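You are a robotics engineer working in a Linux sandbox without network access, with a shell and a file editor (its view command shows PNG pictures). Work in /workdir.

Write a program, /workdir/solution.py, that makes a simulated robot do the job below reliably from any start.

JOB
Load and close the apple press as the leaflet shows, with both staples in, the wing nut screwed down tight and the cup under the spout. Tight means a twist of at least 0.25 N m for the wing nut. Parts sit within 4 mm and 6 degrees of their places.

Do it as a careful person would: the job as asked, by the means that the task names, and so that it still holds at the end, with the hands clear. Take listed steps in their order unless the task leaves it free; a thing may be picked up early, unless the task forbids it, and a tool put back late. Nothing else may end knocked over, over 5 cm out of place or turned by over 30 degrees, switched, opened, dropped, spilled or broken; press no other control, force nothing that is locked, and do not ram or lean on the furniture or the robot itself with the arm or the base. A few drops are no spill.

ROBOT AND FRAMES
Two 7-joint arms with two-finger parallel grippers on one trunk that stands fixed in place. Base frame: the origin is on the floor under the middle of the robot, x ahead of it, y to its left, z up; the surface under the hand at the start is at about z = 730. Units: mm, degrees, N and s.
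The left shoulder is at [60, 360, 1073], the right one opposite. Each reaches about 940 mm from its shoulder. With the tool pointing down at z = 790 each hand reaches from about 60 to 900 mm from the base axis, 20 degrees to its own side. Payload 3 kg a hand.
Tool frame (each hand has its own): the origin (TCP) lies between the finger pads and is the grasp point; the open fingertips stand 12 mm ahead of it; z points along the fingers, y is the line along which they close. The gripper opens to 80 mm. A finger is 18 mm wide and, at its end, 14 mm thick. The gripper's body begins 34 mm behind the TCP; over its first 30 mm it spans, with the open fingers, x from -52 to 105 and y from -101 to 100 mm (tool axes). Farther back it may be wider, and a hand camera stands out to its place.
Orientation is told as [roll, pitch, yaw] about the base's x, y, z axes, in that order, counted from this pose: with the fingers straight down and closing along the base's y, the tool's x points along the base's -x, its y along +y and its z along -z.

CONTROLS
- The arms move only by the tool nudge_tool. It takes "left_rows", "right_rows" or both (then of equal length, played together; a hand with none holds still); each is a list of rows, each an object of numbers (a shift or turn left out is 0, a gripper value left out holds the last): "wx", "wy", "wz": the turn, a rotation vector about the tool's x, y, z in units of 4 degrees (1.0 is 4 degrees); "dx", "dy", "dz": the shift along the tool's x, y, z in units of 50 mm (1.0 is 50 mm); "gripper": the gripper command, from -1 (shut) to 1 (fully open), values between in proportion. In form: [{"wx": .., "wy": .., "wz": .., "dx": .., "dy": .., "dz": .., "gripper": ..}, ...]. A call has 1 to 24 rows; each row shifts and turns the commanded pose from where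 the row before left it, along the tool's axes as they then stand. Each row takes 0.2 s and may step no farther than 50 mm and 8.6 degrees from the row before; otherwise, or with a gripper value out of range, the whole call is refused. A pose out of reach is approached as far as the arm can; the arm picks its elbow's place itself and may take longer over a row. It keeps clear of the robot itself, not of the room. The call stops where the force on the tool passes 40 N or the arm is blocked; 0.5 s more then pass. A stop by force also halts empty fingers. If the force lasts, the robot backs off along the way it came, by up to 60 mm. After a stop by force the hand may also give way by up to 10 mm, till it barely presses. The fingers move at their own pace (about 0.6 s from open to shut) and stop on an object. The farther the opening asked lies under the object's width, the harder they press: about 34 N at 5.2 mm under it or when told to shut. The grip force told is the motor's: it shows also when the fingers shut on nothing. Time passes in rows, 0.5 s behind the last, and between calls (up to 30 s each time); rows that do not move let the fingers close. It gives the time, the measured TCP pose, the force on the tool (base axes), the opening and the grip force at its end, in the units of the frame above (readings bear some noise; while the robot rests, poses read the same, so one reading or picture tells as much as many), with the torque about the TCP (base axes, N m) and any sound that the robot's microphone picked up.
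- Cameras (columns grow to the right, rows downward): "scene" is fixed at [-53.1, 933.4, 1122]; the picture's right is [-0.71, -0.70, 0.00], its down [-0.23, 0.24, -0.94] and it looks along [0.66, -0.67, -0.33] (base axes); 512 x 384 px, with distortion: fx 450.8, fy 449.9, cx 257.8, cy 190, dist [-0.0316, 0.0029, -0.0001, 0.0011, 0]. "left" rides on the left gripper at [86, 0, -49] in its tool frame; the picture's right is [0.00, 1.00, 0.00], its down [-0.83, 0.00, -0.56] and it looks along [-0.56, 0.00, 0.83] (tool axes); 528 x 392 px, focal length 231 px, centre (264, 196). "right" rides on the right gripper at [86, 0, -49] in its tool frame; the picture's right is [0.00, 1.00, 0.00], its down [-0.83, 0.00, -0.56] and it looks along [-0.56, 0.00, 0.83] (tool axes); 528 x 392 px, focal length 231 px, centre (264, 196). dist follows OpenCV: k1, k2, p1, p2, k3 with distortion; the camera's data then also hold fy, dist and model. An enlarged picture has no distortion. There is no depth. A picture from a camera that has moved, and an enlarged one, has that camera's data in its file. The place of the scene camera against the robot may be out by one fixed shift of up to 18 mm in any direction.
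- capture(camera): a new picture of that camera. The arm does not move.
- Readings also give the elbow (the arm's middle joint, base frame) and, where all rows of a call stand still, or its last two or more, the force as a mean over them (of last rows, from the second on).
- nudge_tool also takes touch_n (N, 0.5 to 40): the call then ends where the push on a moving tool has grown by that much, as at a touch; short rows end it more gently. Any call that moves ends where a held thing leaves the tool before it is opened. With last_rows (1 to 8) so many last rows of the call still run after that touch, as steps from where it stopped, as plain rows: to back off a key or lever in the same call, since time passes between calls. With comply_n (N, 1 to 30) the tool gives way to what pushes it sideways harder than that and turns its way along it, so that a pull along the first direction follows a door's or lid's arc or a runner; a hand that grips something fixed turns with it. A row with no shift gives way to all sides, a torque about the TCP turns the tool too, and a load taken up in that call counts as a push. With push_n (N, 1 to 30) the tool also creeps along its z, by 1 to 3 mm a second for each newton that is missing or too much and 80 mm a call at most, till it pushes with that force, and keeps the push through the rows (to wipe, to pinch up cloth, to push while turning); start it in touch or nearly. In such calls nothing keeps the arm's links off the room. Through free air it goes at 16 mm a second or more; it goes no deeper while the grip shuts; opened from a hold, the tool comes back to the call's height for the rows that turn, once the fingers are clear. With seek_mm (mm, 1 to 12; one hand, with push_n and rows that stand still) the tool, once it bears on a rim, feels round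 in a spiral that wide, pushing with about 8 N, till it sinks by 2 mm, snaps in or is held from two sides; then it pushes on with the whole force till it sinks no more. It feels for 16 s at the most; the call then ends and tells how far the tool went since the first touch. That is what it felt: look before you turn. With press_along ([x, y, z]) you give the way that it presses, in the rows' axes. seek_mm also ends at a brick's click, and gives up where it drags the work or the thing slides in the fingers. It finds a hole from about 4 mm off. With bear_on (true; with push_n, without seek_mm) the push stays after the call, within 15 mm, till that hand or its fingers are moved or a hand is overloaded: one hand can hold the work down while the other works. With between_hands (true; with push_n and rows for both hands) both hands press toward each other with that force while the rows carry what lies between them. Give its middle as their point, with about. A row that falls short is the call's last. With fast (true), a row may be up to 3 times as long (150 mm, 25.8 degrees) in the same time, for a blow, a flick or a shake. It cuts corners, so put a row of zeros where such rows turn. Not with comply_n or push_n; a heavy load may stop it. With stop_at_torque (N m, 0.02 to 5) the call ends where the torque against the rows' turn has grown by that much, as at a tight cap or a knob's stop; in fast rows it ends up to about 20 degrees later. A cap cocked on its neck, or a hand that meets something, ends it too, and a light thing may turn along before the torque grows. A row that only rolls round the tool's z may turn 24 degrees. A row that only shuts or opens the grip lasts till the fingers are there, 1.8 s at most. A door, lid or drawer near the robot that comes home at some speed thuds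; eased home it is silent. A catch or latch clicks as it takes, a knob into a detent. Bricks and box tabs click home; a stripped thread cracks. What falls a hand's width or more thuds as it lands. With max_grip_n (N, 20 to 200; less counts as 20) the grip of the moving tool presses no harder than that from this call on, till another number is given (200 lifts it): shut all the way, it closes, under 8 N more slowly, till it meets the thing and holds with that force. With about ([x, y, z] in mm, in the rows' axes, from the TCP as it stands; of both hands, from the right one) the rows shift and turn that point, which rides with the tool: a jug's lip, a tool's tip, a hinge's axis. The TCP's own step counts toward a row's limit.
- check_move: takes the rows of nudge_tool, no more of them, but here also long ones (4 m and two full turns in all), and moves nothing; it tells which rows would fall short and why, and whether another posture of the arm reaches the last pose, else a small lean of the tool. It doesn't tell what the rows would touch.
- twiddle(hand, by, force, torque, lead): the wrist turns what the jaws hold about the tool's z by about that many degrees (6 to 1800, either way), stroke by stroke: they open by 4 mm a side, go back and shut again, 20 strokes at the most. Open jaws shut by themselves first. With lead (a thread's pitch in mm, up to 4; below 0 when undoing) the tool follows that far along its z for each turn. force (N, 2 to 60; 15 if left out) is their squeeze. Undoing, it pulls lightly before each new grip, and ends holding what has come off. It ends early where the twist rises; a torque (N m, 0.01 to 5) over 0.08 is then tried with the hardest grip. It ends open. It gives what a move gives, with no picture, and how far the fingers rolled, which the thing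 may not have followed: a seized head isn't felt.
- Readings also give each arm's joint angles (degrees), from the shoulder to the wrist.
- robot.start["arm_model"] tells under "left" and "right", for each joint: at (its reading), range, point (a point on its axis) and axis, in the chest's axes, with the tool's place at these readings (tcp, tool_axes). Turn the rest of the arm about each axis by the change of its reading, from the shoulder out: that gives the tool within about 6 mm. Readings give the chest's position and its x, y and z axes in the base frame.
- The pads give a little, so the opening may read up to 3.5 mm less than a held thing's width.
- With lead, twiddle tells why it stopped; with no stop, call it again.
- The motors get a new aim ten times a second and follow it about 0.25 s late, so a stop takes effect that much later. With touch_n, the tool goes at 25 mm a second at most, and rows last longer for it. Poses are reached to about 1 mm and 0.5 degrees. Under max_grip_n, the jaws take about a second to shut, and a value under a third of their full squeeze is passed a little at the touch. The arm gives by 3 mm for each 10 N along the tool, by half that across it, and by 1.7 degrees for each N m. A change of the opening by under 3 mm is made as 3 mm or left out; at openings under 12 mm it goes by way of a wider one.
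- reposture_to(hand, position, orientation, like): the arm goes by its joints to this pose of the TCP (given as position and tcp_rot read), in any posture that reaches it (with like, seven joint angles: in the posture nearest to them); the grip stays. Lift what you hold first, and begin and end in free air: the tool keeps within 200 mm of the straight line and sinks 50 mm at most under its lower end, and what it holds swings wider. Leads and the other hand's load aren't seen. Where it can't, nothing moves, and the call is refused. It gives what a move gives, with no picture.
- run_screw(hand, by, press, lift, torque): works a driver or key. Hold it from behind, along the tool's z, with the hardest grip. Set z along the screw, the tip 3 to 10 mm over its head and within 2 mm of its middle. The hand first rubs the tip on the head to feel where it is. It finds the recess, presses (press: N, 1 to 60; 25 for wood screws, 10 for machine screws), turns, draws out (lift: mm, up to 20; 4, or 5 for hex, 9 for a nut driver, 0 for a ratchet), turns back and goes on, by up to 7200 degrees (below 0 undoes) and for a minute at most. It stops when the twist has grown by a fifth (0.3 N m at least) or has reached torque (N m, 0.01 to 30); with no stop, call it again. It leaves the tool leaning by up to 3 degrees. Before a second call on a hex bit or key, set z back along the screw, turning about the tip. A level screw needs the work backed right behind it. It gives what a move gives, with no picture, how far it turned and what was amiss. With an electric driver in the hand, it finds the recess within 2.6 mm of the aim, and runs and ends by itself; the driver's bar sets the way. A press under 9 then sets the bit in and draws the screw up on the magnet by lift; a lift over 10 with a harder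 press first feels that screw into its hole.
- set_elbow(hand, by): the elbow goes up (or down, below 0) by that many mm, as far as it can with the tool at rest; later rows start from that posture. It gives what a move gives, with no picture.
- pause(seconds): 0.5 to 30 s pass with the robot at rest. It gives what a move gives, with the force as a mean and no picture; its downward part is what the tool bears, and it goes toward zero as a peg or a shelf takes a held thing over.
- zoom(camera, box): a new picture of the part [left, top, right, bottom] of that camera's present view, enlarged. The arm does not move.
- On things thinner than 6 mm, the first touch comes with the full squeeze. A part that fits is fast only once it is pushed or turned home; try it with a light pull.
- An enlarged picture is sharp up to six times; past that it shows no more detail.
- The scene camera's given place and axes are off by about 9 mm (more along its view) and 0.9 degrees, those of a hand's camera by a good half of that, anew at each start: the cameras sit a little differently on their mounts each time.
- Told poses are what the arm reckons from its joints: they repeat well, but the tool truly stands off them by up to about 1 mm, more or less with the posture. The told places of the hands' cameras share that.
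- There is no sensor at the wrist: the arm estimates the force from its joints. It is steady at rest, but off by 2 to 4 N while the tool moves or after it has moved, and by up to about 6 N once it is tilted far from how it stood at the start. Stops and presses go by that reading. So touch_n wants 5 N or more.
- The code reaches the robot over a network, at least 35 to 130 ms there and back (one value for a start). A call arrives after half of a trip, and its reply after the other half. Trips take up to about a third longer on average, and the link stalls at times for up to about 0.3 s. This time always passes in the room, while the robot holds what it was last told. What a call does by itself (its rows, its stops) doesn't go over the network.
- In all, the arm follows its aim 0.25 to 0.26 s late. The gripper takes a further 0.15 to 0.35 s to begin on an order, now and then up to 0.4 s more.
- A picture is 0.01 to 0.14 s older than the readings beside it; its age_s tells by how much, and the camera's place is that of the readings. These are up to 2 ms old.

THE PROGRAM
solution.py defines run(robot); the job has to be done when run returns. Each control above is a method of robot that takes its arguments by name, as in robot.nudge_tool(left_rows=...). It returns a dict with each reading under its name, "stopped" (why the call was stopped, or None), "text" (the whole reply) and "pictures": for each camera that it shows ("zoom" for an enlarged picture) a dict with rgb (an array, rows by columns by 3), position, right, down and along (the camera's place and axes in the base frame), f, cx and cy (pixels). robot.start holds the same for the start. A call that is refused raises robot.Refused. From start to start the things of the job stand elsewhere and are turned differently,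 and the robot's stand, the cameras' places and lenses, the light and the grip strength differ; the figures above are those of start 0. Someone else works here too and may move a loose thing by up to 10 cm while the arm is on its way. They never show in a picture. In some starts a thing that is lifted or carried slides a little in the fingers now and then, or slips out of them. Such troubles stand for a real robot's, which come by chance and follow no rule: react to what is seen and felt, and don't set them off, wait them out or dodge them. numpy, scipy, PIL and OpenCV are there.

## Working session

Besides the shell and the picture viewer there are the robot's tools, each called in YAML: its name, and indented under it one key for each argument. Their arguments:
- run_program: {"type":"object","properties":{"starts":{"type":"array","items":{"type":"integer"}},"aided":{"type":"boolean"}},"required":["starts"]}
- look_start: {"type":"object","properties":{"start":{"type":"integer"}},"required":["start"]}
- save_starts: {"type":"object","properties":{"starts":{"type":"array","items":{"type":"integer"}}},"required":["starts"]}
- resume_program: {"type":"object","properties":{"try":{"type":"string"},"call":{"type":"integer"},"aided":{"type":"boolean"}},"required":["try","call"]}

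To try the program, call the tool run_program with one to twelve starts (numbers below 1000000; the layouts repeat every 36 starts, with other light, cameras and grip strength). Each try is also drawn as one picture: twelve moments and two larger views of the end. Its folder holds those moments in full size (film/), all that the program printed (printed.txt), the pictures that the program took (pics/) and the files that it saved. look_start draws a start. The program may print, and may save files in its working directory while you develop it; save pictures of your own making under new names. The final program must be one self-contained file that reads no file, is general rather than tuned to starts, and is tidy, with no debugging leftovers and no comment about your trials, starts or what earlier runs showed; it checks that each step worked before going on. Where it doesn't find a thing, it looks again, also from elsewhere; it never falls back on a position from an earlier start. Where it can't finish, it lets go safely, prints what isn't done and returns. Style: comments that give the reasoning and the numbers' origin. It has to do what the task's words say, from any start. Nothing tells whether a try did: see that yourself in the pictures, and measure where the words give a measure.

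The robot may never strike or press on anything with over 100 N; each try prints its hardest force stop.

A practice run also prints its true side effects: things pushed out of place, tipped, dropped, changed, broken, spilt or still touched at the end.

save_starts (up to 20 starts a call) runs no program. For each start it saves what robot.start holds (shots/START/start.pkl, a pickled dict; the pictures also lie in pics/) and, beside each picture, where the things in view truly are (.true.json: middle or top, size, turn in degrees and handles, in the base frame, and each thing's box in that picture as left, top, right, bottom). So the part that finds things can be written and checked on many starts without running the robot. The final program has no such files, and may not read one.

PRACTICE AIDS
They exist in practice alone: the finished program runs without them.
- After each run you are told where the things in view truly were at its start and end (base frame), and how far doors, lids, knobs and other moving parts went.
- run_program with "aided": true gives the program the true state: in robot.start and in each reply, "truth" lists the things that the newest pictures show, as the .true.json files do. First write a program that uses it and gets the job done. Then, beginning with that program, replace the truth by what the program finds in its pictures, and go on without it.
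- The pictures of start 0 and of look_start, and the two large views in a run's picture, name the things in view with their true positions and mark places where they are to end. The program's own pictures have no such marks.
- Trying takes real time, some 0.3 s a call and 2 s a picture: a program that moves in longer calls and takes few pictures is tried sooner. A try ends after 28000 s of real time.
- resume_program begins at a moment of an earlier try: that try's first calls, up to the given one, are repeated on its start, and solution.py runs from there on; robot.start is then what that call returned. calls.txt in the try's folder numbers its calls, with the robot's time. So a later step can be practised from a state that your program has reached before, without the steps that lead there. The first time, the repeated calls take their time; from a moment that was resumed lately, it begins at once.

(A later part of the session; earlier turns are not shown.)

```bash
cd /workdir; cat dev/src/30_planning.py
```

```text
# ---------------------------------------------------------------- reach and room

WRIST = 207.0  # behind the TCP, from the arm's model
# Balls of 62 mm radius cover wrist and forearm with some 10 mm to spare:
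# so far towards the elbow, and so far to the side of its shell.
BULK, BALLS = 62.0, np.array([(0, 0), (0, 70), (75, 70), (150, 40), (220, 0), (300, 0)])
IMPOSSIBLE = 50.0  # the cost of a frame that the arm cannot reach


class Arm:
    """The arm's kinematics from robot.start["arm_model"], for many postures at a time."""

    def __init__(self, start, hand):
        model = start["arm_model"][hand]
        chest = frame(start["chest position"], np.array(start["chest axes"]).T)
        self.at = np.array(model["at"], float)
        self.low, self.high = np.array(model["range"], float).T
        self.low[3] = 36  # the elbow's bend at which the arm is fully stretched
        self.points = apply(chest, model["point"])
        self.axes = np.array(model["axis"]) @ chest[:3, :3].T
        self.axes /= norm(self.axes, axis=1)[:, None]
        self.tool = chest @ frame(model["tcp"], Rotation.from_matrix(np.array(model["tool_axes"]).T).as_matrix())
        self.shoulder = self.points[0]
        mirror = np.sign(self.axes[4] @ (self.points[5] - self.points[3]))  # the two arms are mirror images
        self.balls = mirror * BALLS * [-1, 1]
        self.columns = np.array([apply(chest, start["arm_model"][side]["point"][0])[:2] for side in HANDS])
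        self.easy = np.array([0, 10, 0, 110, 0, 70, (self.low[6] + self.high[6]) / 2])  # elbow up, tool down

    def forward(self, joints):
        """The tool's frame, and a point and the direction of each joint's axis."""
        turn, shift = np.tile(np.eye(3), (len(joints), 1, 1)), np.zeros((len(joints), 3))
        points, axes = [], []
        for point, axis, angle in zip(self.points, self.axes, np.radians(joints - self.at).T):
            points.append(turn @ point + shift)
            axes.append(turn @ axis)
            cross = np.cross(np.eye(3), axis)
            turn = turn @ (np.eye(3) + np.sin(angle)[:, None, None] * cross
                           + (1 - np.cos(angle))[:, None, None] * (cross @ cross))
            shift = points[-1] - turn @ point
        tool = np.tile(np.eye(4), (len(joints), 1, 1))
        tool[:, :3, :3], tool[:, :3, 3] = turn @ self.tool[:3, :3], turn @ self.tool[:3, 3] + shift
        return tool, np.stack(points, 1), np.stack(axes, 1)

    def clear(self, tools):
        """Whether hand and wrist keep off the columns, 180 mm thick, that the two arms stand on."""
        probes = np.array([[0, 100, -70], [0, -100, -70], [110, 0, -50], [0, 0, -WRIST], [0, 0, -WRIST - 70]])
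        points = np.einsum("nij,kj->nki", tools[:, :2, :3], probes) + tools[:, None, :2, 3]
        return (norm(points[:, :, None] - self.columns, axis=3).min(2) > [135, 135, 135, 195, 185]).all(1)

    def approach(self, joints, goals, rounds, relax=0.0):
        """Damped least squares towards the goals; relax eases the posture meanwhile.

        Gives the joints and what is left of the way in mm (a degree counts as 5 mm).
        """
        for left in range(rounds, -1, -1):
            tool, points, axes = self.forward(joints)
            turn = Rotation.from_matrix(goals[:, :3, :3] @ tool[:, :3, :3].transpose(0, 2, 1)).as_rotvec()
            error = np.hstack([(goals[:, :3, 3] - tool[:, :3, 3]) / 300, turn])
            if left == 0:
                return joints, np.where(self.clear(goals), 300 * norm(error, axis=1), np.inf)
            jacobian = np.concatenate([np.cross(axes, tool[:, None, :3, 3] - points) / 300, axes], 2)
            stuck = np.minimum(joints - self.low, self.high - joints) < 0.5
            pull = np.zeros_like(joints)
            if left > 3:  # the last rounds are left to the goal alone
                near = np.clip(25 - (joints - self.low), 0, 25) - np.clip(25 - (self.high - joints), 0, 25)
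                pull = relax * np.radians((self.easy - joints) * [0.1, 0.3, 1, 0, 0.15, 0.1, 0] + near)
            weighted = jacobian * np.where(stuck, 0.1, 1)[..., None]
            wanted = error - np.einsum("nji,nj->ni", jacobian, pull)
            gram = jacobian.transpose(0, 2, 1) @ weighted + 3e-4 * np.eye(6)
            step = np.degrees(pull + (weighted @ np.linalg.solve(gram, wanted[..., None]))[..., 0])
            step *= np.minimum(1, 20 / (np.abs(step).max(1, keepdims=True) + 1e-9))
            joints = np.clip(joints + step, self.low, self.high)

    def strain(self, joints, miss, relief):
        """0 for an easy posture, more near the joints' ends or with the forearm near a thing, else infinite."""
        # The robot's control picks the elbow's place itself, so a joint is wanted some 25 degrees from its ends.
        room = np.minimum(joints - self.low, self.high - joints)
        tight = (np.clip(1 - room / [25, 25, 25, 22, 25, 25, 25], 0, 1) ** 2).max(1)
        elbow_out = np.abs(np.sin(np.radians(joints[:, 1])) * np.sin(np.radians(joints[:, 2])))
        _, points, axes = self.forward(joints)
        gap = relief.distance(points[:, 5, None] + self.balls @ axes[:, 4:6]).min(1) - BULK
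        near = 3 * np.clip(1 - gap / 45, 0, 1) ** 2 + np.clip(10 - gap, 0, 14)
        cost = 3 * tight + 1.5 * elbow_out + (joints[:, 4] / 120) ** 2 + near
        return np.where((miss < 1.5) & (room.min(1) > 1.5) & (gap > -4), cost, np.inf)

    def solve(self, goals, relief):
        """An elbow-up posture for each goal, and its strain."""
        goals = np.asarray(goals)
        wrist = goals[:, :3, 3] - WRIST * goals[:, :3, 2] - self.shoulder
        bearing = np.degrees(np.arctan2(wrist[:, 1], wrist[:, 0]))
        heading = np.degrees(np.arctan2(-goals[:, 0, 1], goals[:, 1, 1]))
        seed = np.tile(self.easy, (len(goals), 1))
        seed[:, 0] = bearing * np.sign(self.axes[0, 2])
        seed[:, 6] += wrap((heading - bearing) * np.sign(self.axes[6, 2]) - self.easy[6])
        joints, miss = self.approach(np.clip(seed, self.low + 5, self.high - 5), goals, 30, relax=0.3)
        return joints, self.strain(joints, miss, relief)

    def follow(self, joints, paths, relief):
        """The last postures and all strains along paths of frames, moving as little as the robot's control does."""
        joints, strains = np.broadcast_to(joints, (len(paths), 7)), []
        for goals in np.asarray(paths).transpose(1, 0, 2, 3):
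            joints, miss = self.approach(joints, goals, 3)
            strains.append(self.strain(joints, miss, relief))
        return joints, np.stack(strains, 1)

    def best_way(self, joints, start, path, relief, load):
        """The easiest way from start to a path that the arm then follows: its cost, its frames, the last posture."""
        ways, costs = zip(*ways_over(relief, start, path[0], load))
        postures, strains = self.follow(joints, [way + path for way in ways], relief)
        beyond = np.isinf(strains)
        strains[beyond] = 0
        costs = costs + IMPOSSIBLE * beyond.sum(1) + strains[:, -len(path):].max(1) + 0.3 * strains.max(1)
        best = costs.argmin()
        return costs[best], ways[best], postures[best]

    def roll_room(self, joints):
        """How far the tool can still roll forwards about its z, till the last joint is 30 degrees from its end."""
        forwards = self.axes[6] @ self.tool[:3, 2] > 0
        return (self.high[6] - joints[6] if forwards else joints[6] - self.low[6]) - 30

    def gate(self, pose):
        """A frame turned like this one, within easy reach and 110 mm above the screw."""
        wrist = (pose[:3, 3] - WRIST * pose[:3, 2] - self.shoulder)[:2]
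        pull = wrist * (np.clip(norm(wrist), 330, 520) / norm(wrist) - 1)  # the elbow is half bent there
        return shifted(at_height(pose, TABLE + SCREW_TOP + 110), *pull)

    def ahead(self, pose):
        """The frame swung about the shoulder till the wrist is straight ahead of it, well away from the trunk."""
        x, y, _ = pose[:3, 3] - WRIST * pose[:3, 2] - self.shoulder
        return upright(*self.shoulder, -np.degrees(np.arctan2(y, x))) @ frame(-self.shoulder) @ pose


class Relief:
    """The heights of all things over a grid. Grips come and go vertically, so this is all they need."""

    CELL = 2.0
    CORNER = np.array([-200.0, -1100.0])  # the grid covers what the hands reach in front of the robot
    SHAPE = (750, 1250)

    def __init__(self, things):
        self.heights = np.full(self.SHAPE, TABLE, np.float32)
        self.grown = {}
        for thing in things:
            for solid in thing.kind.shape.solids:
                self.add(solid, thing.pose)
        self.tree = cKDTree(np.vstack([np.zeros((0, 3))] + [apply(thing.pose, thing.kind.points) for thing in things]))

    def add(self, solid, pose):
        cells = (apply(pose, solid.corners)[:, :2] - self.CORNER) / self.CELL
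        low = np.clip(np.floor(cells.min(0)).astype(int), 0, self.SHAPE)
        high = np.clip(np.ceil(cells.max(0)).astype(int) + 1, 0, self.SHAPE)
        grid = np.mgrid[low[0]:high[0], low[1]:high[1]].transpose(1, 2, 0) * self.CELL + self.CORNER
        planes = solid.planes @ inv(pose)
        level = -(grid @ planes[:, :2].T + planes[:, 3]) / (planes[:, 2] + 1e-9)
        top, bottom = level[..., planes[:, 2] >= -1e-9].min(-1), level[..., planes[:, 2] < -1e-9].max(-1)
        patch = self.heights[low[0]:high[0], low[1]:high[1]]
        np.maximum(patch, np.where(top >= bottom, top, 0), out=patch, casting="unsafe")

    def distance(self, points):
        """How far the points are from the table or the nearest thing."""
        return np.minimum(self.tree.query(points, distance_upper_bound=2 * BULK)[0], points[..., 2] - TABLE)

    def under(self, points, margin):
        """The greatest height within margin of each point, sideways."""
        if margin not in self.grown:
            size = 2 * int(round(margin / self.CELL)) + 1
            self.grown[margin] = cv2.dilate(self.heights, cv2.getStructuringElement(cv2.MORPH_ELLIPSE, (size, size)))
        cells = np.clip(np.rint((points[..., :2] - self.CORNER) / self.CELL), 0, np.subtract(self.SHAPE, 1)).astype(int)
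        return self.grown[margin][cells[..., 0], cells[..., 1]]

    def clearance(self, poses, points, margin):
        """For each pose, how high its points stay above all that is within margin of them sideways."""
        clouds = (apply(pose, points) for pose in poses)
        return np.array([(cloud[:, 2] - self.under(cloud, margin)).min() for cloud in clouds])

    def crowding(self, tool, opening):
        """0 where the hand has ample room, more where it has little, infinite where it does not fit.

        Things are measured to about 1 mm and the arm adds as much, so less room than that costs the most.
        """
        if (self.clearance([tool], finger_points(opening), 0)[0] < 0.5
                or self.clearance([tool], HOUSING_POINTS, 2)[0] < 2):
            return np.inf
        tight = [self.clearance([tool], finger_points(opening), 2)[0] < 0.5,
                 self.clearance([tool], finger_points(opening), 4)[0] < 0.5,
                 self.clearance([tool], HOUSING_POINTS, 6)[0] < 4,
                 self.clearance([tool], HOUSING_POINTS, 12)[0] < 4]
        return float(np.dot(tight, [1.0, 0.5, 1.0, 0.4]))


# ---------------------------------------------------------------- planning a transfer

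HOVER = 60.0  # the look before a grip is taken from this far above it
LIFT = 40.0  # a part is lifted straight by this much; that draws a staple out of its holder
RELEASE = 8.0  # the jaws open by this much to let go
OPENINGS = (26.0, 12.0)  # and by this much more than the part's width to take it
DETOUR = 2.5  # the cost of putting a part down on the way, on the scale of strain and crowding
AWKWARD = 6.5  # a detour is weighed once the straight transfer costs more than this
DESPERATE = 16.0  # and dragging once that does too
FRICTION = 0.45  # of wood or cloth on a table top
MEETING_POINTS = ((490, -60, TABLE + 180), (490, -30, TABLE + 280), (490, 0, TABLE + 380))  # both arms reach here
WAIT = 220.0  # the hands wait this far back from where they meet
# A way at best stays above the tallest loose part wherever that may stand. For more cost it
# goes as high as the screw, for the forearm's sake, or hugs the table, for the reach's.
FLOORS = ((TABLE + BASKET_HEIGHT, 0.0), (TABLE + SCREW_TOP, 0.3), (TABLE, 0.8))


class Goal:
    """A pose for a part and the way in to it: on the table, or at a place, riding with the stand."""

    def __init__(self, pose, place=None, stand=None):
        self.own, self.place, self.stand = pose, place, stand
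        self.entry, self.rise, self.fall = (place.entry, place.rise, place.fall) if place else ((0, 0), LIFT, 0.0)

    def at(self, x=0.0, y=0.0, z=0.0):
        return (self.stand.pose if self.place else np.eye(4)) @ shifted(self.own, x, y, z)

    def above(self):
        return self.at(z=self.rise)

    def outside(self):
        return self.at(*self.entry, self.rise)

    def crowding(self, grip, relief):
        """The worst crowding of the hand where it lets go and on its level way in."""
        cost = relief.crowding(self.at(z=self.fall) @ grip.tool, min(grip.span + RELEASE, 80))
        for share in np.linspace(1, 0, int(norm(self.entry) / 8), endpoint=False):
            if np.isfinite(cost):
                tool = self.at(*share * np.array(self.entry), self.rise) @ grip.tool
                cost = max(cost, relief.crowding(tool, grip.span))
        return cost

    def paths(self, start, grip, load, relief):
        """The tool's paths from a grip at start to the release, with their costs."""
        for way, cost in ways_over(relief, shifted(start, z=LIFT), self.outside() @ grip.tool, load):
            yield [*way, self.above() @ grip.tool, self.at() @ grip.tool], cost


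class Drag(Goal):
    """A pose to which a part is drawn over the table, by shut fingers that bear on its top."""

    def paths(self, start, grip, load, relief):
        path = [between(start, self.at() @ grip.tool, share) for share in np.linspace(0.1, 1, 10)]
        if all(np.isfinite(relief.crowding(tool, 0)) for tool in path):
            yield path, 0.0


class Flip(Goal):
    """A pose to which the plate is rolled over, held by its rim, if it lies upside down."""

    def way(self, start):
        """Under the rim, over the top with the disc hanging 12 mm clear, and down till its far rim meets the table."""
        ahead = facing(start)
        under = shifted(start, *14 * ahead)
        across = (self.own[:3, 3] + 36 * ahead - under[:3, 3]) * [1, 1, 0]  # the plate ends 36 mm behind the TCP
        over = []
        for share in np.linspace(0, 1, 9):
            # The far rim hangs 95 mm from the TCP, which starts 45 mm above the table.
            up = 95 * np.cos(np.radians(SCOOP * (1 - 2 * share))) + 12 - 45
            roll = rot(2 * SCOOP * share * np.cross(ahead, [0, 0, -1]))
            over.append(frame(under[:3, 3] + share * across + [0, 0, up], roll @ start[:3, :3]))
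< truncated lines 263-374 >
...he worst strain among its tool frames."""
        strains = np.full(len(choices), np.inf)
        for hand, arm in self.arms.items():
            own = [i for i, choice in enumerate(choices) if choice[0] == hand]
            if own:
                _, each = arm.solve(np.concatenate([tools[i] for i in own]), relief)
                strains[own] = each.reshape(len(own), -1).max(1)
        return strains

    def takes(self, poses, choices, relief):
        """For a part at each of the poses, {choice: (opening, cost)} of the choices that fit."""
        options, tools = [], []
        for index, pose in enumerate(poses):
            fits = {grip: self.opening(pose, grip, relief) for grip in {grip: None for _, grip in choices}}
            for choice in choices:
                if fits[choice[1]]:
                    options.append((index, choice, *fits[choice[1]]))
                    tools.append([shifted(pose @ choice[1].tool, z=z) for z in (0, HOVER)])
        found, strains = [{} for _ in poses], self.strains([option[1] for option in options], tools, relief)
        for (index, choice, opening, cost), strain in zip(options, strains):
            if np.isfinite(strain):
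                found[index][choice] = opening, cost + strain
        return found

    @staticmethod
    def opening(pose, grip, relief):
        """The widest opening with which the grip fits, and its cost; None if it does not fit."""
        for extra in OPENINGS:
            opening = min(80.0, grip.span + extra) if grip.width else 0.0
            cost = relief.crowding(pose @ grip.tool, opening)
            if np.isfinite(cost):
                return opening, grip.cost + cost + (OPENINGS[0] - extra) / 20
        return None

    def gives(self, goals, choices, relief):
        """{choice: [(goal, cost)]} of the choices that can put a part down at one of the goals."""
        options, tools = [], []
        for goal in goals:
            fits = {grip: goal.crowding(grip, relief) for grip in {grip: None for _, grip in choices}
                    if grip.exact or not goal.place}
            for choice in choices:
                if np.isfinite(fits.get(choice[1], np.inf)):
                    options.append((choice, goal, fits[choice[1]]))
                    tools.append([goal.at() @ choice[1].tool, shifted(goal.outside() @ choice[1].tool, z=20)])
        found, strains = {}, self.strains([option[0] for option in options], tools, relief)
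        for (choice, goal, cost), strain in zip(options, strains):
            if np.isfinite(strain):
                found.setdefault(choice, []).append((goal, cost + strain))
        return found

    @staticmethod
    def pair(thing, takes, gives):
        return [Plan(choice[0], thing, choice[1], opening, goal, cost + more)
                for choice, (opening, cost) in takes.items() for goal, more in gives.get(choice, [])]

    def route(self, plans, relief, tries=20):
        """Those of the cheapest plans for one thing whose whole path the arm can follow."""
        routed = []
        for hand, arm in self.arms.items():
            tried = []
            for plan in sorted((plan for plan in plans if plan.hand == hand), key=lambda plan: plan.cost)[:tries]:
                take = plan.thing.pose @ plan.grip.tool
                load = load_of(plan.thing.kind, inv(plan.grip.tool), plan.grip.span)
                tried += [replace(plan, cost=plan.cost + cost, path=[shifted(take, z=HOVER), take, *path])
                          for path, cost in plan.goal.paths(take, plan.grip, load, relief)]
            if tried:
                starts, _ = arm.solve([plan.path[0] for plan in tried], relief)
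                strains = arm.follow(starts, [plan.path for plan in tried], relief)[1].max(1)
                routed += [replace(plan, joints=start, strain=strain, cost=plan.cost + strain)
                           for plan, start, strain in zip(tried, starts, strains) if np.isfinite(strain)]
        return routed

    def via_table(self, thing, takes, gives, relief, table):
        """The first legs of transfers in which the thing is put down on a free spot and taken anew."""
        onward = {choice: min(cost for _, cost in found) for choice, found in gives.items()}
        first = best_choices({choice: cost for choice, (_, cost) in takes.items()})
        goals, later = table_goals(thing.kind, thing.rest, relief, table), {}
        for goal, retakes in zip(goals, self.takes([goal.at() for goal in goals], best_choices(onward), relief)):
            if thing.rest is STAPLE.upright:
                later[goal] = 4 * DETOUR  # it falls over there, and has to be handed over
            elif retakes:
                second_leg = min(cost + onward[choice] for choice, (_, cost) in retakes.items())
                later[goal] = DETOUR * (1 + thing.detours) + second_leg
        plans = self.pair(thing, takes, self.gives(list(later), first, relief))
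        return self.route([replace(plan, cost=plan.cost + later[plan.goal]) for plan in plans], relief)

    def aside(self, things, thing, table):
        """Plans that put a thing down on a free spot."""
        relief = Relief(besides(things, thing))
        (takes,) = self.takes([thing.pose], thing.rest.choices, Relief(things))
        first = best_choices({choice: cost for choice, (_, cost) in takes.items()})
        gives = self.gives(table_goals(thing.kind, thing.rest, relief, table), first, relief)
        return self.route(self.pair(thing, takes, self.flips(thing, takes, relief, table) or gives), relief)

    @staticmethod
    def flips(thing, takes, relief, table):
        """Like gives, for the plate upside down. It comes to lie where it was, or further back where there is room."""
        found = {}
        for choice, back in itertools.product(takes if thing.rest is PLATE.rests[1] else (), (0, 70, 140)):
            start = thing.pose @ choice[1].tool
            # As its rim rises, the closing finger first slides it ahead by up to 28 mm.
            swept = [shifted(thing.pose, *far * facing(start)) for far in range(28, -back - 1, -14)]
            goal = Flip(upright(*swept[-1][:3, 3] - [0, 0, PLATE_HEIGHT], 0))
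            if (min(on_table(table, pose[:3, 3]) for pose in swept) > PLATE.shape.radius
                    and relief.clearance(swept, PLATE.points, 2).min() > -1
                    and all(np.isfinite(relief.crowding(tool, 80)) for tool in goal.way(start))):
                found.setdefault(choice, []).append((goal, DETOUR + back / 70))
        return found

    def drags(self, thing, relief, everything, table):
        """Plans that draw a thing over the table to where a grip fits it."""
        shape, middle = thing.kind.shape, thing.middle()
        corners = apply(thing.pose, shape.corners)
        length = max((thing.pose[:3, :3] * np.ptp(shape.corners, axis=0)).T * [1, 1, 0], key=norm)
        ways = np.array([rot([0, 0, turn]) @ length for turn in range(0, 360, 30)]) / norm(length)
        # The first 15 mm are not checked: the thing may touch what it has come to lie against.
        moves = [(k, shifted(thing.pose, *ways[k] * far)) for k, far in itertools.product(range(12), (30, 60, 100))
                 if relief.clearance([shifted(thing.pose, *ways[k] * step) for step in range(15, far + 10, 10)],
                                     thing.kind.points, 2).min() > -1
                 and on_table(table, middle + ways[k] * far) > shape.radius]
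        retakes = self.takes([pose for _, pose in moves], thing.rest.choices, relief)
        if thing.rest is PLATE.rests[1]:
            retakes = [{choice: found[choice] for choice in self.flips(Thing(PLATE, pose), found, relief, table)}
                       for (_, pose), found in zip(moves, retakes)]
        foot, plans = corners[corners[:, 2] < corners[:, 2].min() + 8], []
        for spot in middle + np.outer([0, 0.3, -0.3], length):
            top = Relief([thing]).under(spot, 10)
            # It tips unless its foot reaches ahead of the push and its weight by the friction times the height.
            ahead = ((foot - (2 * spot + middle) / 3) @ ways.T).max(0)
            if ahead.min() <= 0:
                continue
            grips = [Grip(*spot[:2], top + 1, heading, lean, 0, norm(spot - middle) / 30)
                     for heading, lean in itertools.product(range(0, 360, 30), (0, -20, 20, -40, 40))]
            for grip in grips:
                grip.tool, grip.rest = inv(thing.pose) @ grip.tool, thing.rest
            (takes,) = self.takes([thing.pose], list(itertools.product(HANDS, grips)), everything)
            goals = [(Drag(pose), DETOUR * (3 + thing.detours) + min(cost for _, cost in found.values()))
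                     for (k, pose), found in zip(moves, retakes) if found and ahead[k] > FRICTION * (top - TABLE)]
            plans += self.pair(thing, takes, dict.fromkeys(takes, goals))
        return self.route(plans, relief, tries=100)

    def free_spot(self, hand, grip, thing, relief, table):
        """A goal on the table for a thing that is held already; a little above it if the hand does not get so low."""
        goals = table_goals(thing.kind, grip.rest, relief, table)
        for height in (0, 10, 20, 30):
            for found in self.gives([Goal(goal.at(z=height)) for goal in goals], [(hand, grip)], relief).values():
                # A way of 300 mm, or a turn of 120 degrees, costs 1.
                costs = {goal: cost + np.dot(apart(goal.at(), thing.pose), [1 / 300, 1 / 120]) for goal, cost in found}
                return min(costs, key=costs.get)
        raise Trouble(f"there is no room to put the {thing.kind.name} down", thing)

    def meetings(self, part, direct, relief):
        """Like gives, for a part that has tipped over.

        One hand cannot right it so near the table. So it hands the part over in the air, and
        the other takes it with a grip for the upright part: at best one that reaches a goal directly.
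        """
        alone = Thing(part.kind, upright(0, 0, TABLE + 200, 0))
        onward, own = {}, Relief([alone])
        for hand, grip in part.kind.upright.choices:
            leads_on = (hand, grip) in direct or part.kind is not STAPLE  # a staple does not stand on the table
            if grip.exact and leads_on and self.opening(alone.pose, grip, own):
                goal, cost = min(direct.get((hand, grip), [(None, DETOUR + 3)]), key=lambda option: option[1])
                onward[hand, grip] = goal, grip.cost + cost
        ranked, options = sorted(onward, key=lambda choice: onward[choice][1]), []
        for hand, grip in (choice for choice in part.rest.choices if choice[1].exact):
            takers = (other for other in ranked if other[0] != hand and go_together(grip, other[1]))
            for taker in itertools.islice(takers, 3):
                goal, cost = onward[taker]
                options += [((hand, grip), Meeting(pose, grip, *taker, goal), cost + (pose[2, 3] - TABLE) / 250)
                            for pose in meeting_poses(**{hand: grip.tool, taker[0]: taker[1].tool})]
        costs = np.array([cost for _, _, cost in options])
        for choices in ([choice for choice, _, _ in options],
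                        [(meeting.hand, meeting.grip) for _, meeting, _ in options]):
            tools = [meeting.at() @ grip.tool for (_, meeting, _), (_, grip) in zip(options, choices)]
            costs += self.strains(choices, [[tool, backed(tool, WAIT)] for tool in tools], relief)
        found = {}
        for index in np.argsort(costs)[:np.isfinite(costs).sum()]:
            choice, meeting, _ = options[index]
            tools = (backed(meeting.at() @ grip.tool, back)
                     for grip in (choice[1], meeting.grip) for back in (0, WAIT / 2))
            if len(found.get(choice, [])) < 2 and relief.clearance(tools, HOUSING_POINTS, 16).min() > 25:
                found.setdefault(choice, []).append((meeting, costs[index]))
        return found

    def viewpoints(self, point, relief, count=4):
        """A hand, and frames from which its camera sees the point from sides that differ."""
        tools = [frame(point, tool_axes(heading, lean)) @ frame(-CAMERA[:3, 3] - distance * SIGHT)
                 for heading, lean, distance in itertools.product(range(-180, 180, 30), (0, -18, 25), (250, 340))]
        tools = np.array(tools)[relief.clearance(tools, np.vstack([HOUSING_POINTS, finger_points(80)]), 16) > 40]
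        sights, tours = tools[:, :3, :3] @ SIGHT, []
        for hand, arm in self.arms.items():
            costs = arm.solve(tools, relief)[1] + norm(tools[:, :3, 3] - point, axis=1) / 100
            chosen, total = [], 0.0
            while len(chosen) < count and np.isfinite(costs).any():
                chosen.append(costs.argmin())
                total += costs.min()
                # A view from within some 25 degrees of a chosen one adds little.
                costs = costs + 8 * np.exp(-(norm(sights - sights[chosen[-1]], axis=1) / 0.45) ** 2)
            tours.append((total if chosen else np.inf, hand, sorted(set(chosen))))
        _, hand, chosen = min(tours)
        return hand, tools[chosen]


def meeting_poses(left, right):
    """Poses for a part at which two hands, given in its frame, come from their own sides."""
    across = Rotation.align_vectors([[0, 1, 0]], [right[:3, 2] - left[:3, 2]])[0].as_matrix()
    for spin, point in itertools.product(range(0, 360, 30), MEETING_POINTS):
        axes = rot([0, spin, 0]) @ across
        if axes[2] @ left[:3, 2] < 0.1:
            yield frame(point, axes) @ frame(-(left[:3, 3] + right[:3, 3]) / 2)


def on_table(table, point):
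    """How far the point lies within the table's outline."""
    return cv2.pointPolygonTest(np.float32(table), point[:2], True)


def best_choices(costs, count=6):
    """The cheapest few choices of each hand."""
    ranked = sorted(costs, key=costs.get)
    return [choice for hand in HANDS for choice in [choice for choice in ranked if choice[0] == hand][:count]]


def table_goals(kind, rest, relief, table, count=20):
    """Goals all ways round on spots within the table's outline, spread out and with the most room."""
    free, radius = np.zeros(Relief.SHAPE, np.uint8), kind.shape.radius
    cv2.fillConvexPoly(free, np.int32((table - Relief.CORNER) / Relief.CELL)[:, ::-1].copy(), 1)
    room = cv2.distanceTransform(free * (relief.heights <= TABLE), cv2.DIST_L2, 5) * Relief.CELL
    room, spots = np.minimum(room, radius + 90), []  # that much is enough for the gripper's body all round
    while len(spots) < count and room.max() > radius + 12:
        i, j = np.unravel_index(room.argmax(), room.shape)
        spots.append(np.array([i, j]) * Relief.CELL + Relief.CORNER)
        cv2.circle(room, (int(j), int(i)), int(110 / Relief.CELL), 0, -1)
    return [Goal(rest.at(*spot, TABLE, yaw)) for spot in spots for yaw in range(0, rest.period or 30, 30)]
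```

```bash
cd /workdir; sed -n 1,330p dev/src/60_job.py
```

```text
# ---------------------------------------------------------------- the job

# Where the hands survey the table from: x, y, heading and lean. From 360 mm above it, well over
# the screw, the views overlap so that each spot is seen from several sides.
STATIONS = {"right": [(680, -300, 0, 0), (640, -60, 25, 0),
                      (450, -380, -70, 20), (450, -60, 60, 20), (560, -200, 160, 20)],
            "left": [(680, 250, 0, 0), (640, 600, 25, 0),
                     (430, 620, 70, 20), (450, 200, -60, 20), (560, 400, -160, 20)]}
OTHER_STATIONS = {"right": [(720, -160, -30, 0), (600, -460, -100, 10), (400, -220, 0, 15), (560, -20, 110, 15)],
                  "left": [(720, 440, 30, 0), (580, 720, 100, 10), (400, 420, 0, 15), (580, 120, -110, 15)]}
# The parts that are easiest to tell come first; what is known is left out of the later searches.
SEARCH_ORDER = (STAND, PLATE, NUT, BOARD, LEAFLET, HOLDER, BASKET, BAG, BLOCK, CUP, STAPLE)
MOVED = 100.0  # the most that a thing is moved by, from the task
NEARBY = 2.1 * MOVED  # one that falls may roll about as far again
SEEN, HELD, GONE = 0.45, 0.4, 0.3  # an outline's support: a thing in its place has over 0.5, bare table under 0.2
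IN_HAND = [(0.8, 0.5, 0.6, 0.6, 1, 0.6), (5, 0.5, 5, 2, 6, 3)]  # spreads in the tool's axes: as gripped, and slid
ASKEW = (3, 3, 4, 4, 4, 3)  # the spread of a part that may have caught on an edge
ASKEW_FALL = 15.0  # a part that has turned in the fingers touches the table this much sooner
OFF_SHIFT, OFF_TURN = 2.6, 4.5  # the task's 4 mm and 6 degrees, less the cameras' error
SUSPECT, STRAYED = 1.1, 1.25  # a part that others rest on is looked at closely, and put on anew, at so many times that
TIGHT = 0.8  # N m: the task's 0.25, with room for a reading that is off by 0.2
NUT_OPENING, OVER_WINGS = 56.0, 34.0  # between two strokes the fingers keep 10 mm or more off hub and wings
MOST_ATTEMPTS = 18  # for one part: transfers, stages on the way, and recoveries


def screw_gap(stand, points):
    """How near to the screw those of the points are that lie lower than its top."""
    local = apply(inv(stand.pose), points)
    return norm(local[local[:, 2] < SCREW_TOP + 8, :2], axis=1).min(initial=np.inf)


class Job:
    def __init__(self, link):
        self.hands = {name: Hand(link, name) for name in HANDS}
        self.planner = Planner({name: hand.arm for name, hand in self.hands.items()})
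        self.steps = leaflet_steps()
        self.things, self.table = [], None
        self.setbacks = Counter()  # for each choice of hand and grip

    # ------------------------------------------------------------ what is where

    def all_of(self, kind):
        return [thing for thing in self.things if thing.kind is kind]

    @property
    def stand(self):
        return self.all_of(STAND)[0]

    def press(self):
        return self.all_of(STAND) + [thing for thing in self.things if thing.place]

    def loose(self, *kinds):
        return [thing for thing in besides(self.things, *self.press()) if not kinds or thing.kind in kinds]

    def placed(self, kind):
        return any(thing.place for thing in self.all_of(kind))

    def missing(self):
        return [kind for kind in SEARCH_ORDER if len(self.all_of(kind)) < kind.count]

    def undone(self):
        """The open places of each step that is not done, in the leaflet's order."""
        steps = [besides(step, *(thing.place for thing in self.things)) for step in self.steps]
        return [places for places in steps if places]

    def step_of(self, part):
        """The number of the step that has put a part in its place; below 0 if it is loose."""
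        return max((k for k, step in enumerate(self.steps) if part.place in step), default=-1)

    def relief(self, hand):
        return Relief(besides(self.things, hand.thing))

    def off_screw(self, thing):
        return norm(thing.middle()[:2] - self.stand.pose[:2, 3])

    def misfit(self, thing, place):
        """How far a part is off its place, as a share of what is allowed."""
        errors, middle = [], thing.kind.shape.middle
        for pose in place.poses():
            own = inv(self.stand.pose @ pose) @ thing.pose
            turn = norm(rotvec(own[:3, :3])) if place.period else tilt_of(own)
            errors.append(max(norm(apply(own, middle) - middle) / OFF_SHIFT, turn / OFF_TURN))
        return min(errors)

    def adopt(self):
        """Counts the parts that sit in their places, up to the first open step. The nut has to be tight as well."""
        for places in self.undone():
            for place in places:
                for part in self.loose(place.kind):
                    if part.kind is not NUT and self.misfit(part, place) < 1:
                        part.place = place
            if besides(places, *(thing.place for thing in self.things)):
                return

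    # ------------------------------------------------------------ getting about

    def travel(self, hand, path, joints=None, strain=None):
        """Brings the hand to the path's start, in a posture from which it can follow the rest."""
        arm, load, relief = hand.arm, hand.load(), self.relief(hand)
        if joints is None:
            (joints,), (strain,) = arm.solve(path[:1], relief)
        cost, way, _ = arm.best_way(hand.joints, hand.pose, path, relief, load)
        # A change of posture swings the hand about, so with a load it is the last resort.
        if cost < (IMPOSSIBLE if hand.thing else min(strain + 1.6, IMPOSSIBLE)) and hand.reaches(way):
            return self.follow(hand, way)
        gate = arm.gate(path[0])
        cost, way, joints = arm.best_way(joints, path[0], [gate], relief, load)
        if cost >= IMPOSSIBLE:
            raise Trouble(f"the {hand.name} hand finds no way")
        self.rise(hand)
        try:
            hand.reposture(gate, joints)
        except Refusal:
            # The robot finds a way more easily from a roomy spot, elbow up, and with the fingers down in between.
            hand.move(arm.ahead(hand.pose))
            hand.raise_elbow()
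            hand.reposture(frame(hand.pose[:3, 3], DOWN), arm.easy)
            hand.reposture(gate, joints)
        self.follow(hand, way[::-1] + path[:1])

    def follow(self, hand, way):
        """The stand may have been moved since it was last seen, so the hand nears the screw by feel."""
        points = np.vstack([HOUSING_POINTS, hand.load()])
        gaps = [min([screw_gap(stand, apply(pose, points)) for stand in self.all_of(STAND)] + [MOVED + 16])
                for pose in (hand.pose, *way)]
        for wary, legs in itertools.groupby(zip(np.diff(gaps) < 0, way), key=lambda leg: leg[0]):
            # 12 N are clear of a turning arm's error in force, and well short of what shifts or tips the stand.
            options = dict(step=20.0, touch_n=12.0) if wary else dict(step=30.0, turn=7.0) if hand.thing else {}
            try:
                hand.move(*(pose for _, pose in legs), **options)
            except Trouble as trouble:
                trouble.thing = trouble.thing or (self.stand if wary else None)
                raise

    def rise(self, hand):
        gate = hand.arm.gate(hand.pose)
        _, way, _ = hand.arm.best_way(hand.joints, hand.pose, [gate], self.relief(hand), hand.load())
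        hand.move(*way)

    def park(self, hand):
        """Beside its own shoulder the hand is out of the other arm's way."""
        side = np.sign(hand.arm.shoulder[1])
        pose = frame((270, 620 * side, TABLE + 430), tool_axes(-30 * side, 0))
        if apart(hand.pose, pose)[0] > 20:
            self.travel(hand, [pose])

    def call_up(self, name):
        for hand in self.hands.values():
            if hand.name != name:
                self.park(hand)
        return self.hands[name]

    # ------------------------------------------------------------ looking

    def tour(self, name, tools):
        """The views of one hand from those of the frames that it gets to."""
        hand, views = self.call_up(name), []
        hand.jaws(80)
        for tool in tools:
            try:
                self.travel(hand, [tool])
            except Trouble as trouble:
                print(f"One view is left out: {trouble}.")
            else:
                views.append(hand.look())
        return views

    def survey(self):
        """Looks over the whole table, and again from elsewhere if something is missing."""
        views = []
        for stations in (STATIONS, OTHER_STATIONS):
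            for name, spots in stations.items():
                views += self.tour(name, [frame((x, y, TABLE + 360), tool_axes(*angles)) for x, y, *angles in spots])
            if self.table is None:
                self.first_sight(views)
            else:
                self.recognise(views, WORKSPACE)
            if not self.missing():
                return

    def first_sight(self, views):
        """The fingers show how each camera sits, the bare table its colour cast. All parts stand upright so far."""
        for hand in self.hands.values():
            own = [view for view in views if view.camera is hand.camera]
            calibrate(own, hand.camera)
            hand.camera.tint = table_tint(own)
        self.table = table_outline(views)
        for kinds in (SEARCH_ORDER[:4], SEARCH_ORDER[:-1]):
            self.find(views, [kind for kind in self.missing() if kind in kinds], WORKSPACE, fallen=False)
            # Each thing is seen from several sides, which also trims the cameras' places.
            bodies = [Body([thing], thing.slack(5)) for thing in self.things]
            refine(views, bodies + [mount(hand.camera) for hand in self.hands.values()], self.things, (4, 3, 2, 1.5))
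        self.find(views, self.missing(), WORKSPACE, fallen=False)

    def find(self, views, kinds, window, fallen):
        for kind in kinds:
            seats = [self.stand.pose @ pose for places in self.undone()[:1] for place in places
                     for pose in place.poses() if place.kind is kind and self.all_of(STAND)]
            seats += [holder.pose @ frame((0, side * HOLDER_SEAT, HOLDER_TOP - PRONG))
                      for holder in self.all_of(HOLDER) for side in (1, -1) if kind is STAPLE]
            finder = Finder(views, kind, self.things, self.table, window)
            found = finder.find(seats, fallen and bool(kind.upright.choices))  # only what is carried can fall
            self.things += found[:kind.count - len(self.all_of(kind))]

    def recognise(self, views, window):
        """Checks the things that the views show, and looks for those that are missing."""
        if self.all_of(STAND):
            self.find_press(views, window)
        for thing in self.loose():
            within = ((window[0] < thing.middle()[:2]) & (thing.middle()[:2] < window[1])).all()
            if within and self.support_of(views, thing, least=80) < SEEN:
                self.things.remove(thing)
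        for part, pose in self.strays(views, STRAYED).items():
            # It has to be put on anew, and so has all that came after it.
            later = [thing for thing in self.things if self.step_of(thing) > self.step_of(part) >= 0]
            for thing in [part, *later]:
                thing.place = None
            part.pose = pose
        self.find(views, self.missing(), window, fallen=True)
        if self.all_of(STAND):
            self.adopt()

    def strays(self, views, limit):
        """The poses of those parts of the last two steps that seem to have been pushed out of their places.

        Once the plate is on, it holds the stack down and hides it.
        """
        last, found = max(map(self.step_of, self.things), default=0), {}
        for part in [] if self.placed(PLATE) else self.press()[1:]:
            kept = part.pose
            if self.step_of(part) >= last - 1 and (self.support_of(views, part, least=80) < GONE
                                                   or self.misfit(part, part.place) > limit):
                found[part] = part.pose
            part.pose = kept
        return found

    def look_around(self, trouble):
        """Looks from several sides at the thing that a trouble was about, or at where it was last."""
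        thing, others = trouble.thing, besides(self.things, trouble.thing)
        lost = isinstance(trouble, Lost) and thing in self.loose()
        if lost:
            # The hand keeps clear of where it would have come down.
            thing.pose = shifted(thing.pose, z=-max(Relief(others).clearance([thing.pose], thing.kind.points, 0)[0], 0))
        try:
            views = self.tour(*self.planner.viewpoints(thing.middle(), Relief(self.things)))
        finally:
            self.things = others if lost else self.things
        if views:
            self.recognise(views, thing.middle()[:2] + [[-NEARBY], [NEARBY]])
        for found in self.loose(thing.kind) if isinstance(trouble, Unseen) else ():
            if norm(found.middle() - thing.middle()) < 10:
                # It is there after all, as nearly as a poor fit tells; so next time a fainter outline will do.
                found.clearness = 0.7 * thing.clearness

    def support_of(self, views, thing, least=25):
        """Measures a thing anew and tells its outline's support; 1 if too little of it is in sight to doubt it."""
        # A part on the press is half hidden, so it takes a clearly better fit to show that it has moved.
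        spreads = [thing.slack(shift) for shift in ((1, 3) if thing.place else (3,))]
        share = locate(views, [thing], self.things, spreads, least=least, margin=0.08)
        if share is None:
            return 1.0
        if thing.rocks or thing.pose[2, 3] > TABLE + BASE_TOP / 2:
            askew = Thing(thing.kind, thing.pose)
            better = locate(views, [askew], besides(self.things, thing), [ASKEW], least=least) or 0.0
            if better > share + 0.1 and (thing.rocks or askew.rest.tilt(askew.pose) > LEVEL):
                thing.pose, share = askew.pose, better
        return share / thing.clearness

    def measure_press(self, views):
        share = locate(views, self.press(), self.things, [level(0.8, 0.25), level(2.5, 1)], self.stand.pose, least=60)
        if share is not None and share < GONE:
            raise Unseen(self.stand)
        if self.placed(NUT):
            # Only the cup is left. From so low down the base's rounded edges mislead by up to 3 mm; the ring does not.
            ring = Thing(RING, self.stand.pose)
            locate(views, [ring], besides(self.things, self.stand), [level(2, 0)], least=60)
            shift = ring.pose @ inv(self.stand.pose)
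            for thing in self.press():
                thing.pose = shift @ thing.pose

    def find_press(self, views, window):
        try:
            self.measure_press(views)
        except Unseen:
            guesses = Finder(views, STAND, self.loose(), self.table, window).guesses(STAND.upright, [0], 4)
            locate(views, self.press(), self.things, [level(8, 5)], starts=[self.stand.pose, *guesses])

    def measure_held(self, hand):
        """Takes a picture, measures how the part lies in the fingers and gives the view."""
        view, thing = hand.look(), hand.thing
        if hand.grip.exact:
            # Along the line of sight a fit can wander, so it takes a much better one to show a slide.
            starts = [thing.pose, view.tool @ inv(hand.grip.tool)]
            if (locate([view], [thing], self.things, IN_HAND, view.tool, starts, margin=0.18) or 1) < HELD:
                raise Trouble(f"the {thing.kind.name} does not lie in the fingers as it was gripped")
            hand.held = inv(view.tool) @ thing.pose
        return view

    # ------------------------------------------------------------ taking and giving

    def reach_for(self, hand, plan):
        """Brings the fingers to where the plan has them, checking on the way that all is still as it was."""
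        thing, grip = plan.thing, plan.grip
        self.travel(hand, plan.path, plan.joints, plan.strain)
        if not hand.reaches(plan.path[1:]):
            raise Trouble(f"the {hand.name} arm cannot follow the way for the {thing.kind.name}")
        hand.jaws(plan.opening)
        views, planned = [hand.look()], thing.middle()
        if self.support_of(views, thing) < SEEN:
            raise Unseen(thing)
        for other in besides(self.loose(), thing):
            # 260 mm are half the gripper's body, a part's radius, and the most that the part is moved by.
            if norm(other.middle() - planned) < 260 and self.support_of(views, other, least=80) < GONE:
                raise Unseen(other)
        self.measure_press(views)
        hand.move(shifted(thing.pose @ grip.tool, z=HOVER - 10))
        hand.come_to(thing, grip)
        # One more look, since the thing may have been moved during the way down.
        copy = Thing(thing.kind, thing.pose)
        share = locate([hand.look()], [copy], besides(self.things, thing), [thing.slack(2)]) or 1
        if share / thing.clearness < GONE:
            raise Unseen(thing)

    def take(self, hand, thing, grip):
        if thing.kind is BLOCK and grip.exact:
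            self.check_side(hand, thing, grip)
        hand.grasp(thing, grip)
        hand.move(*self.way_up(hand), step=12.0)
```

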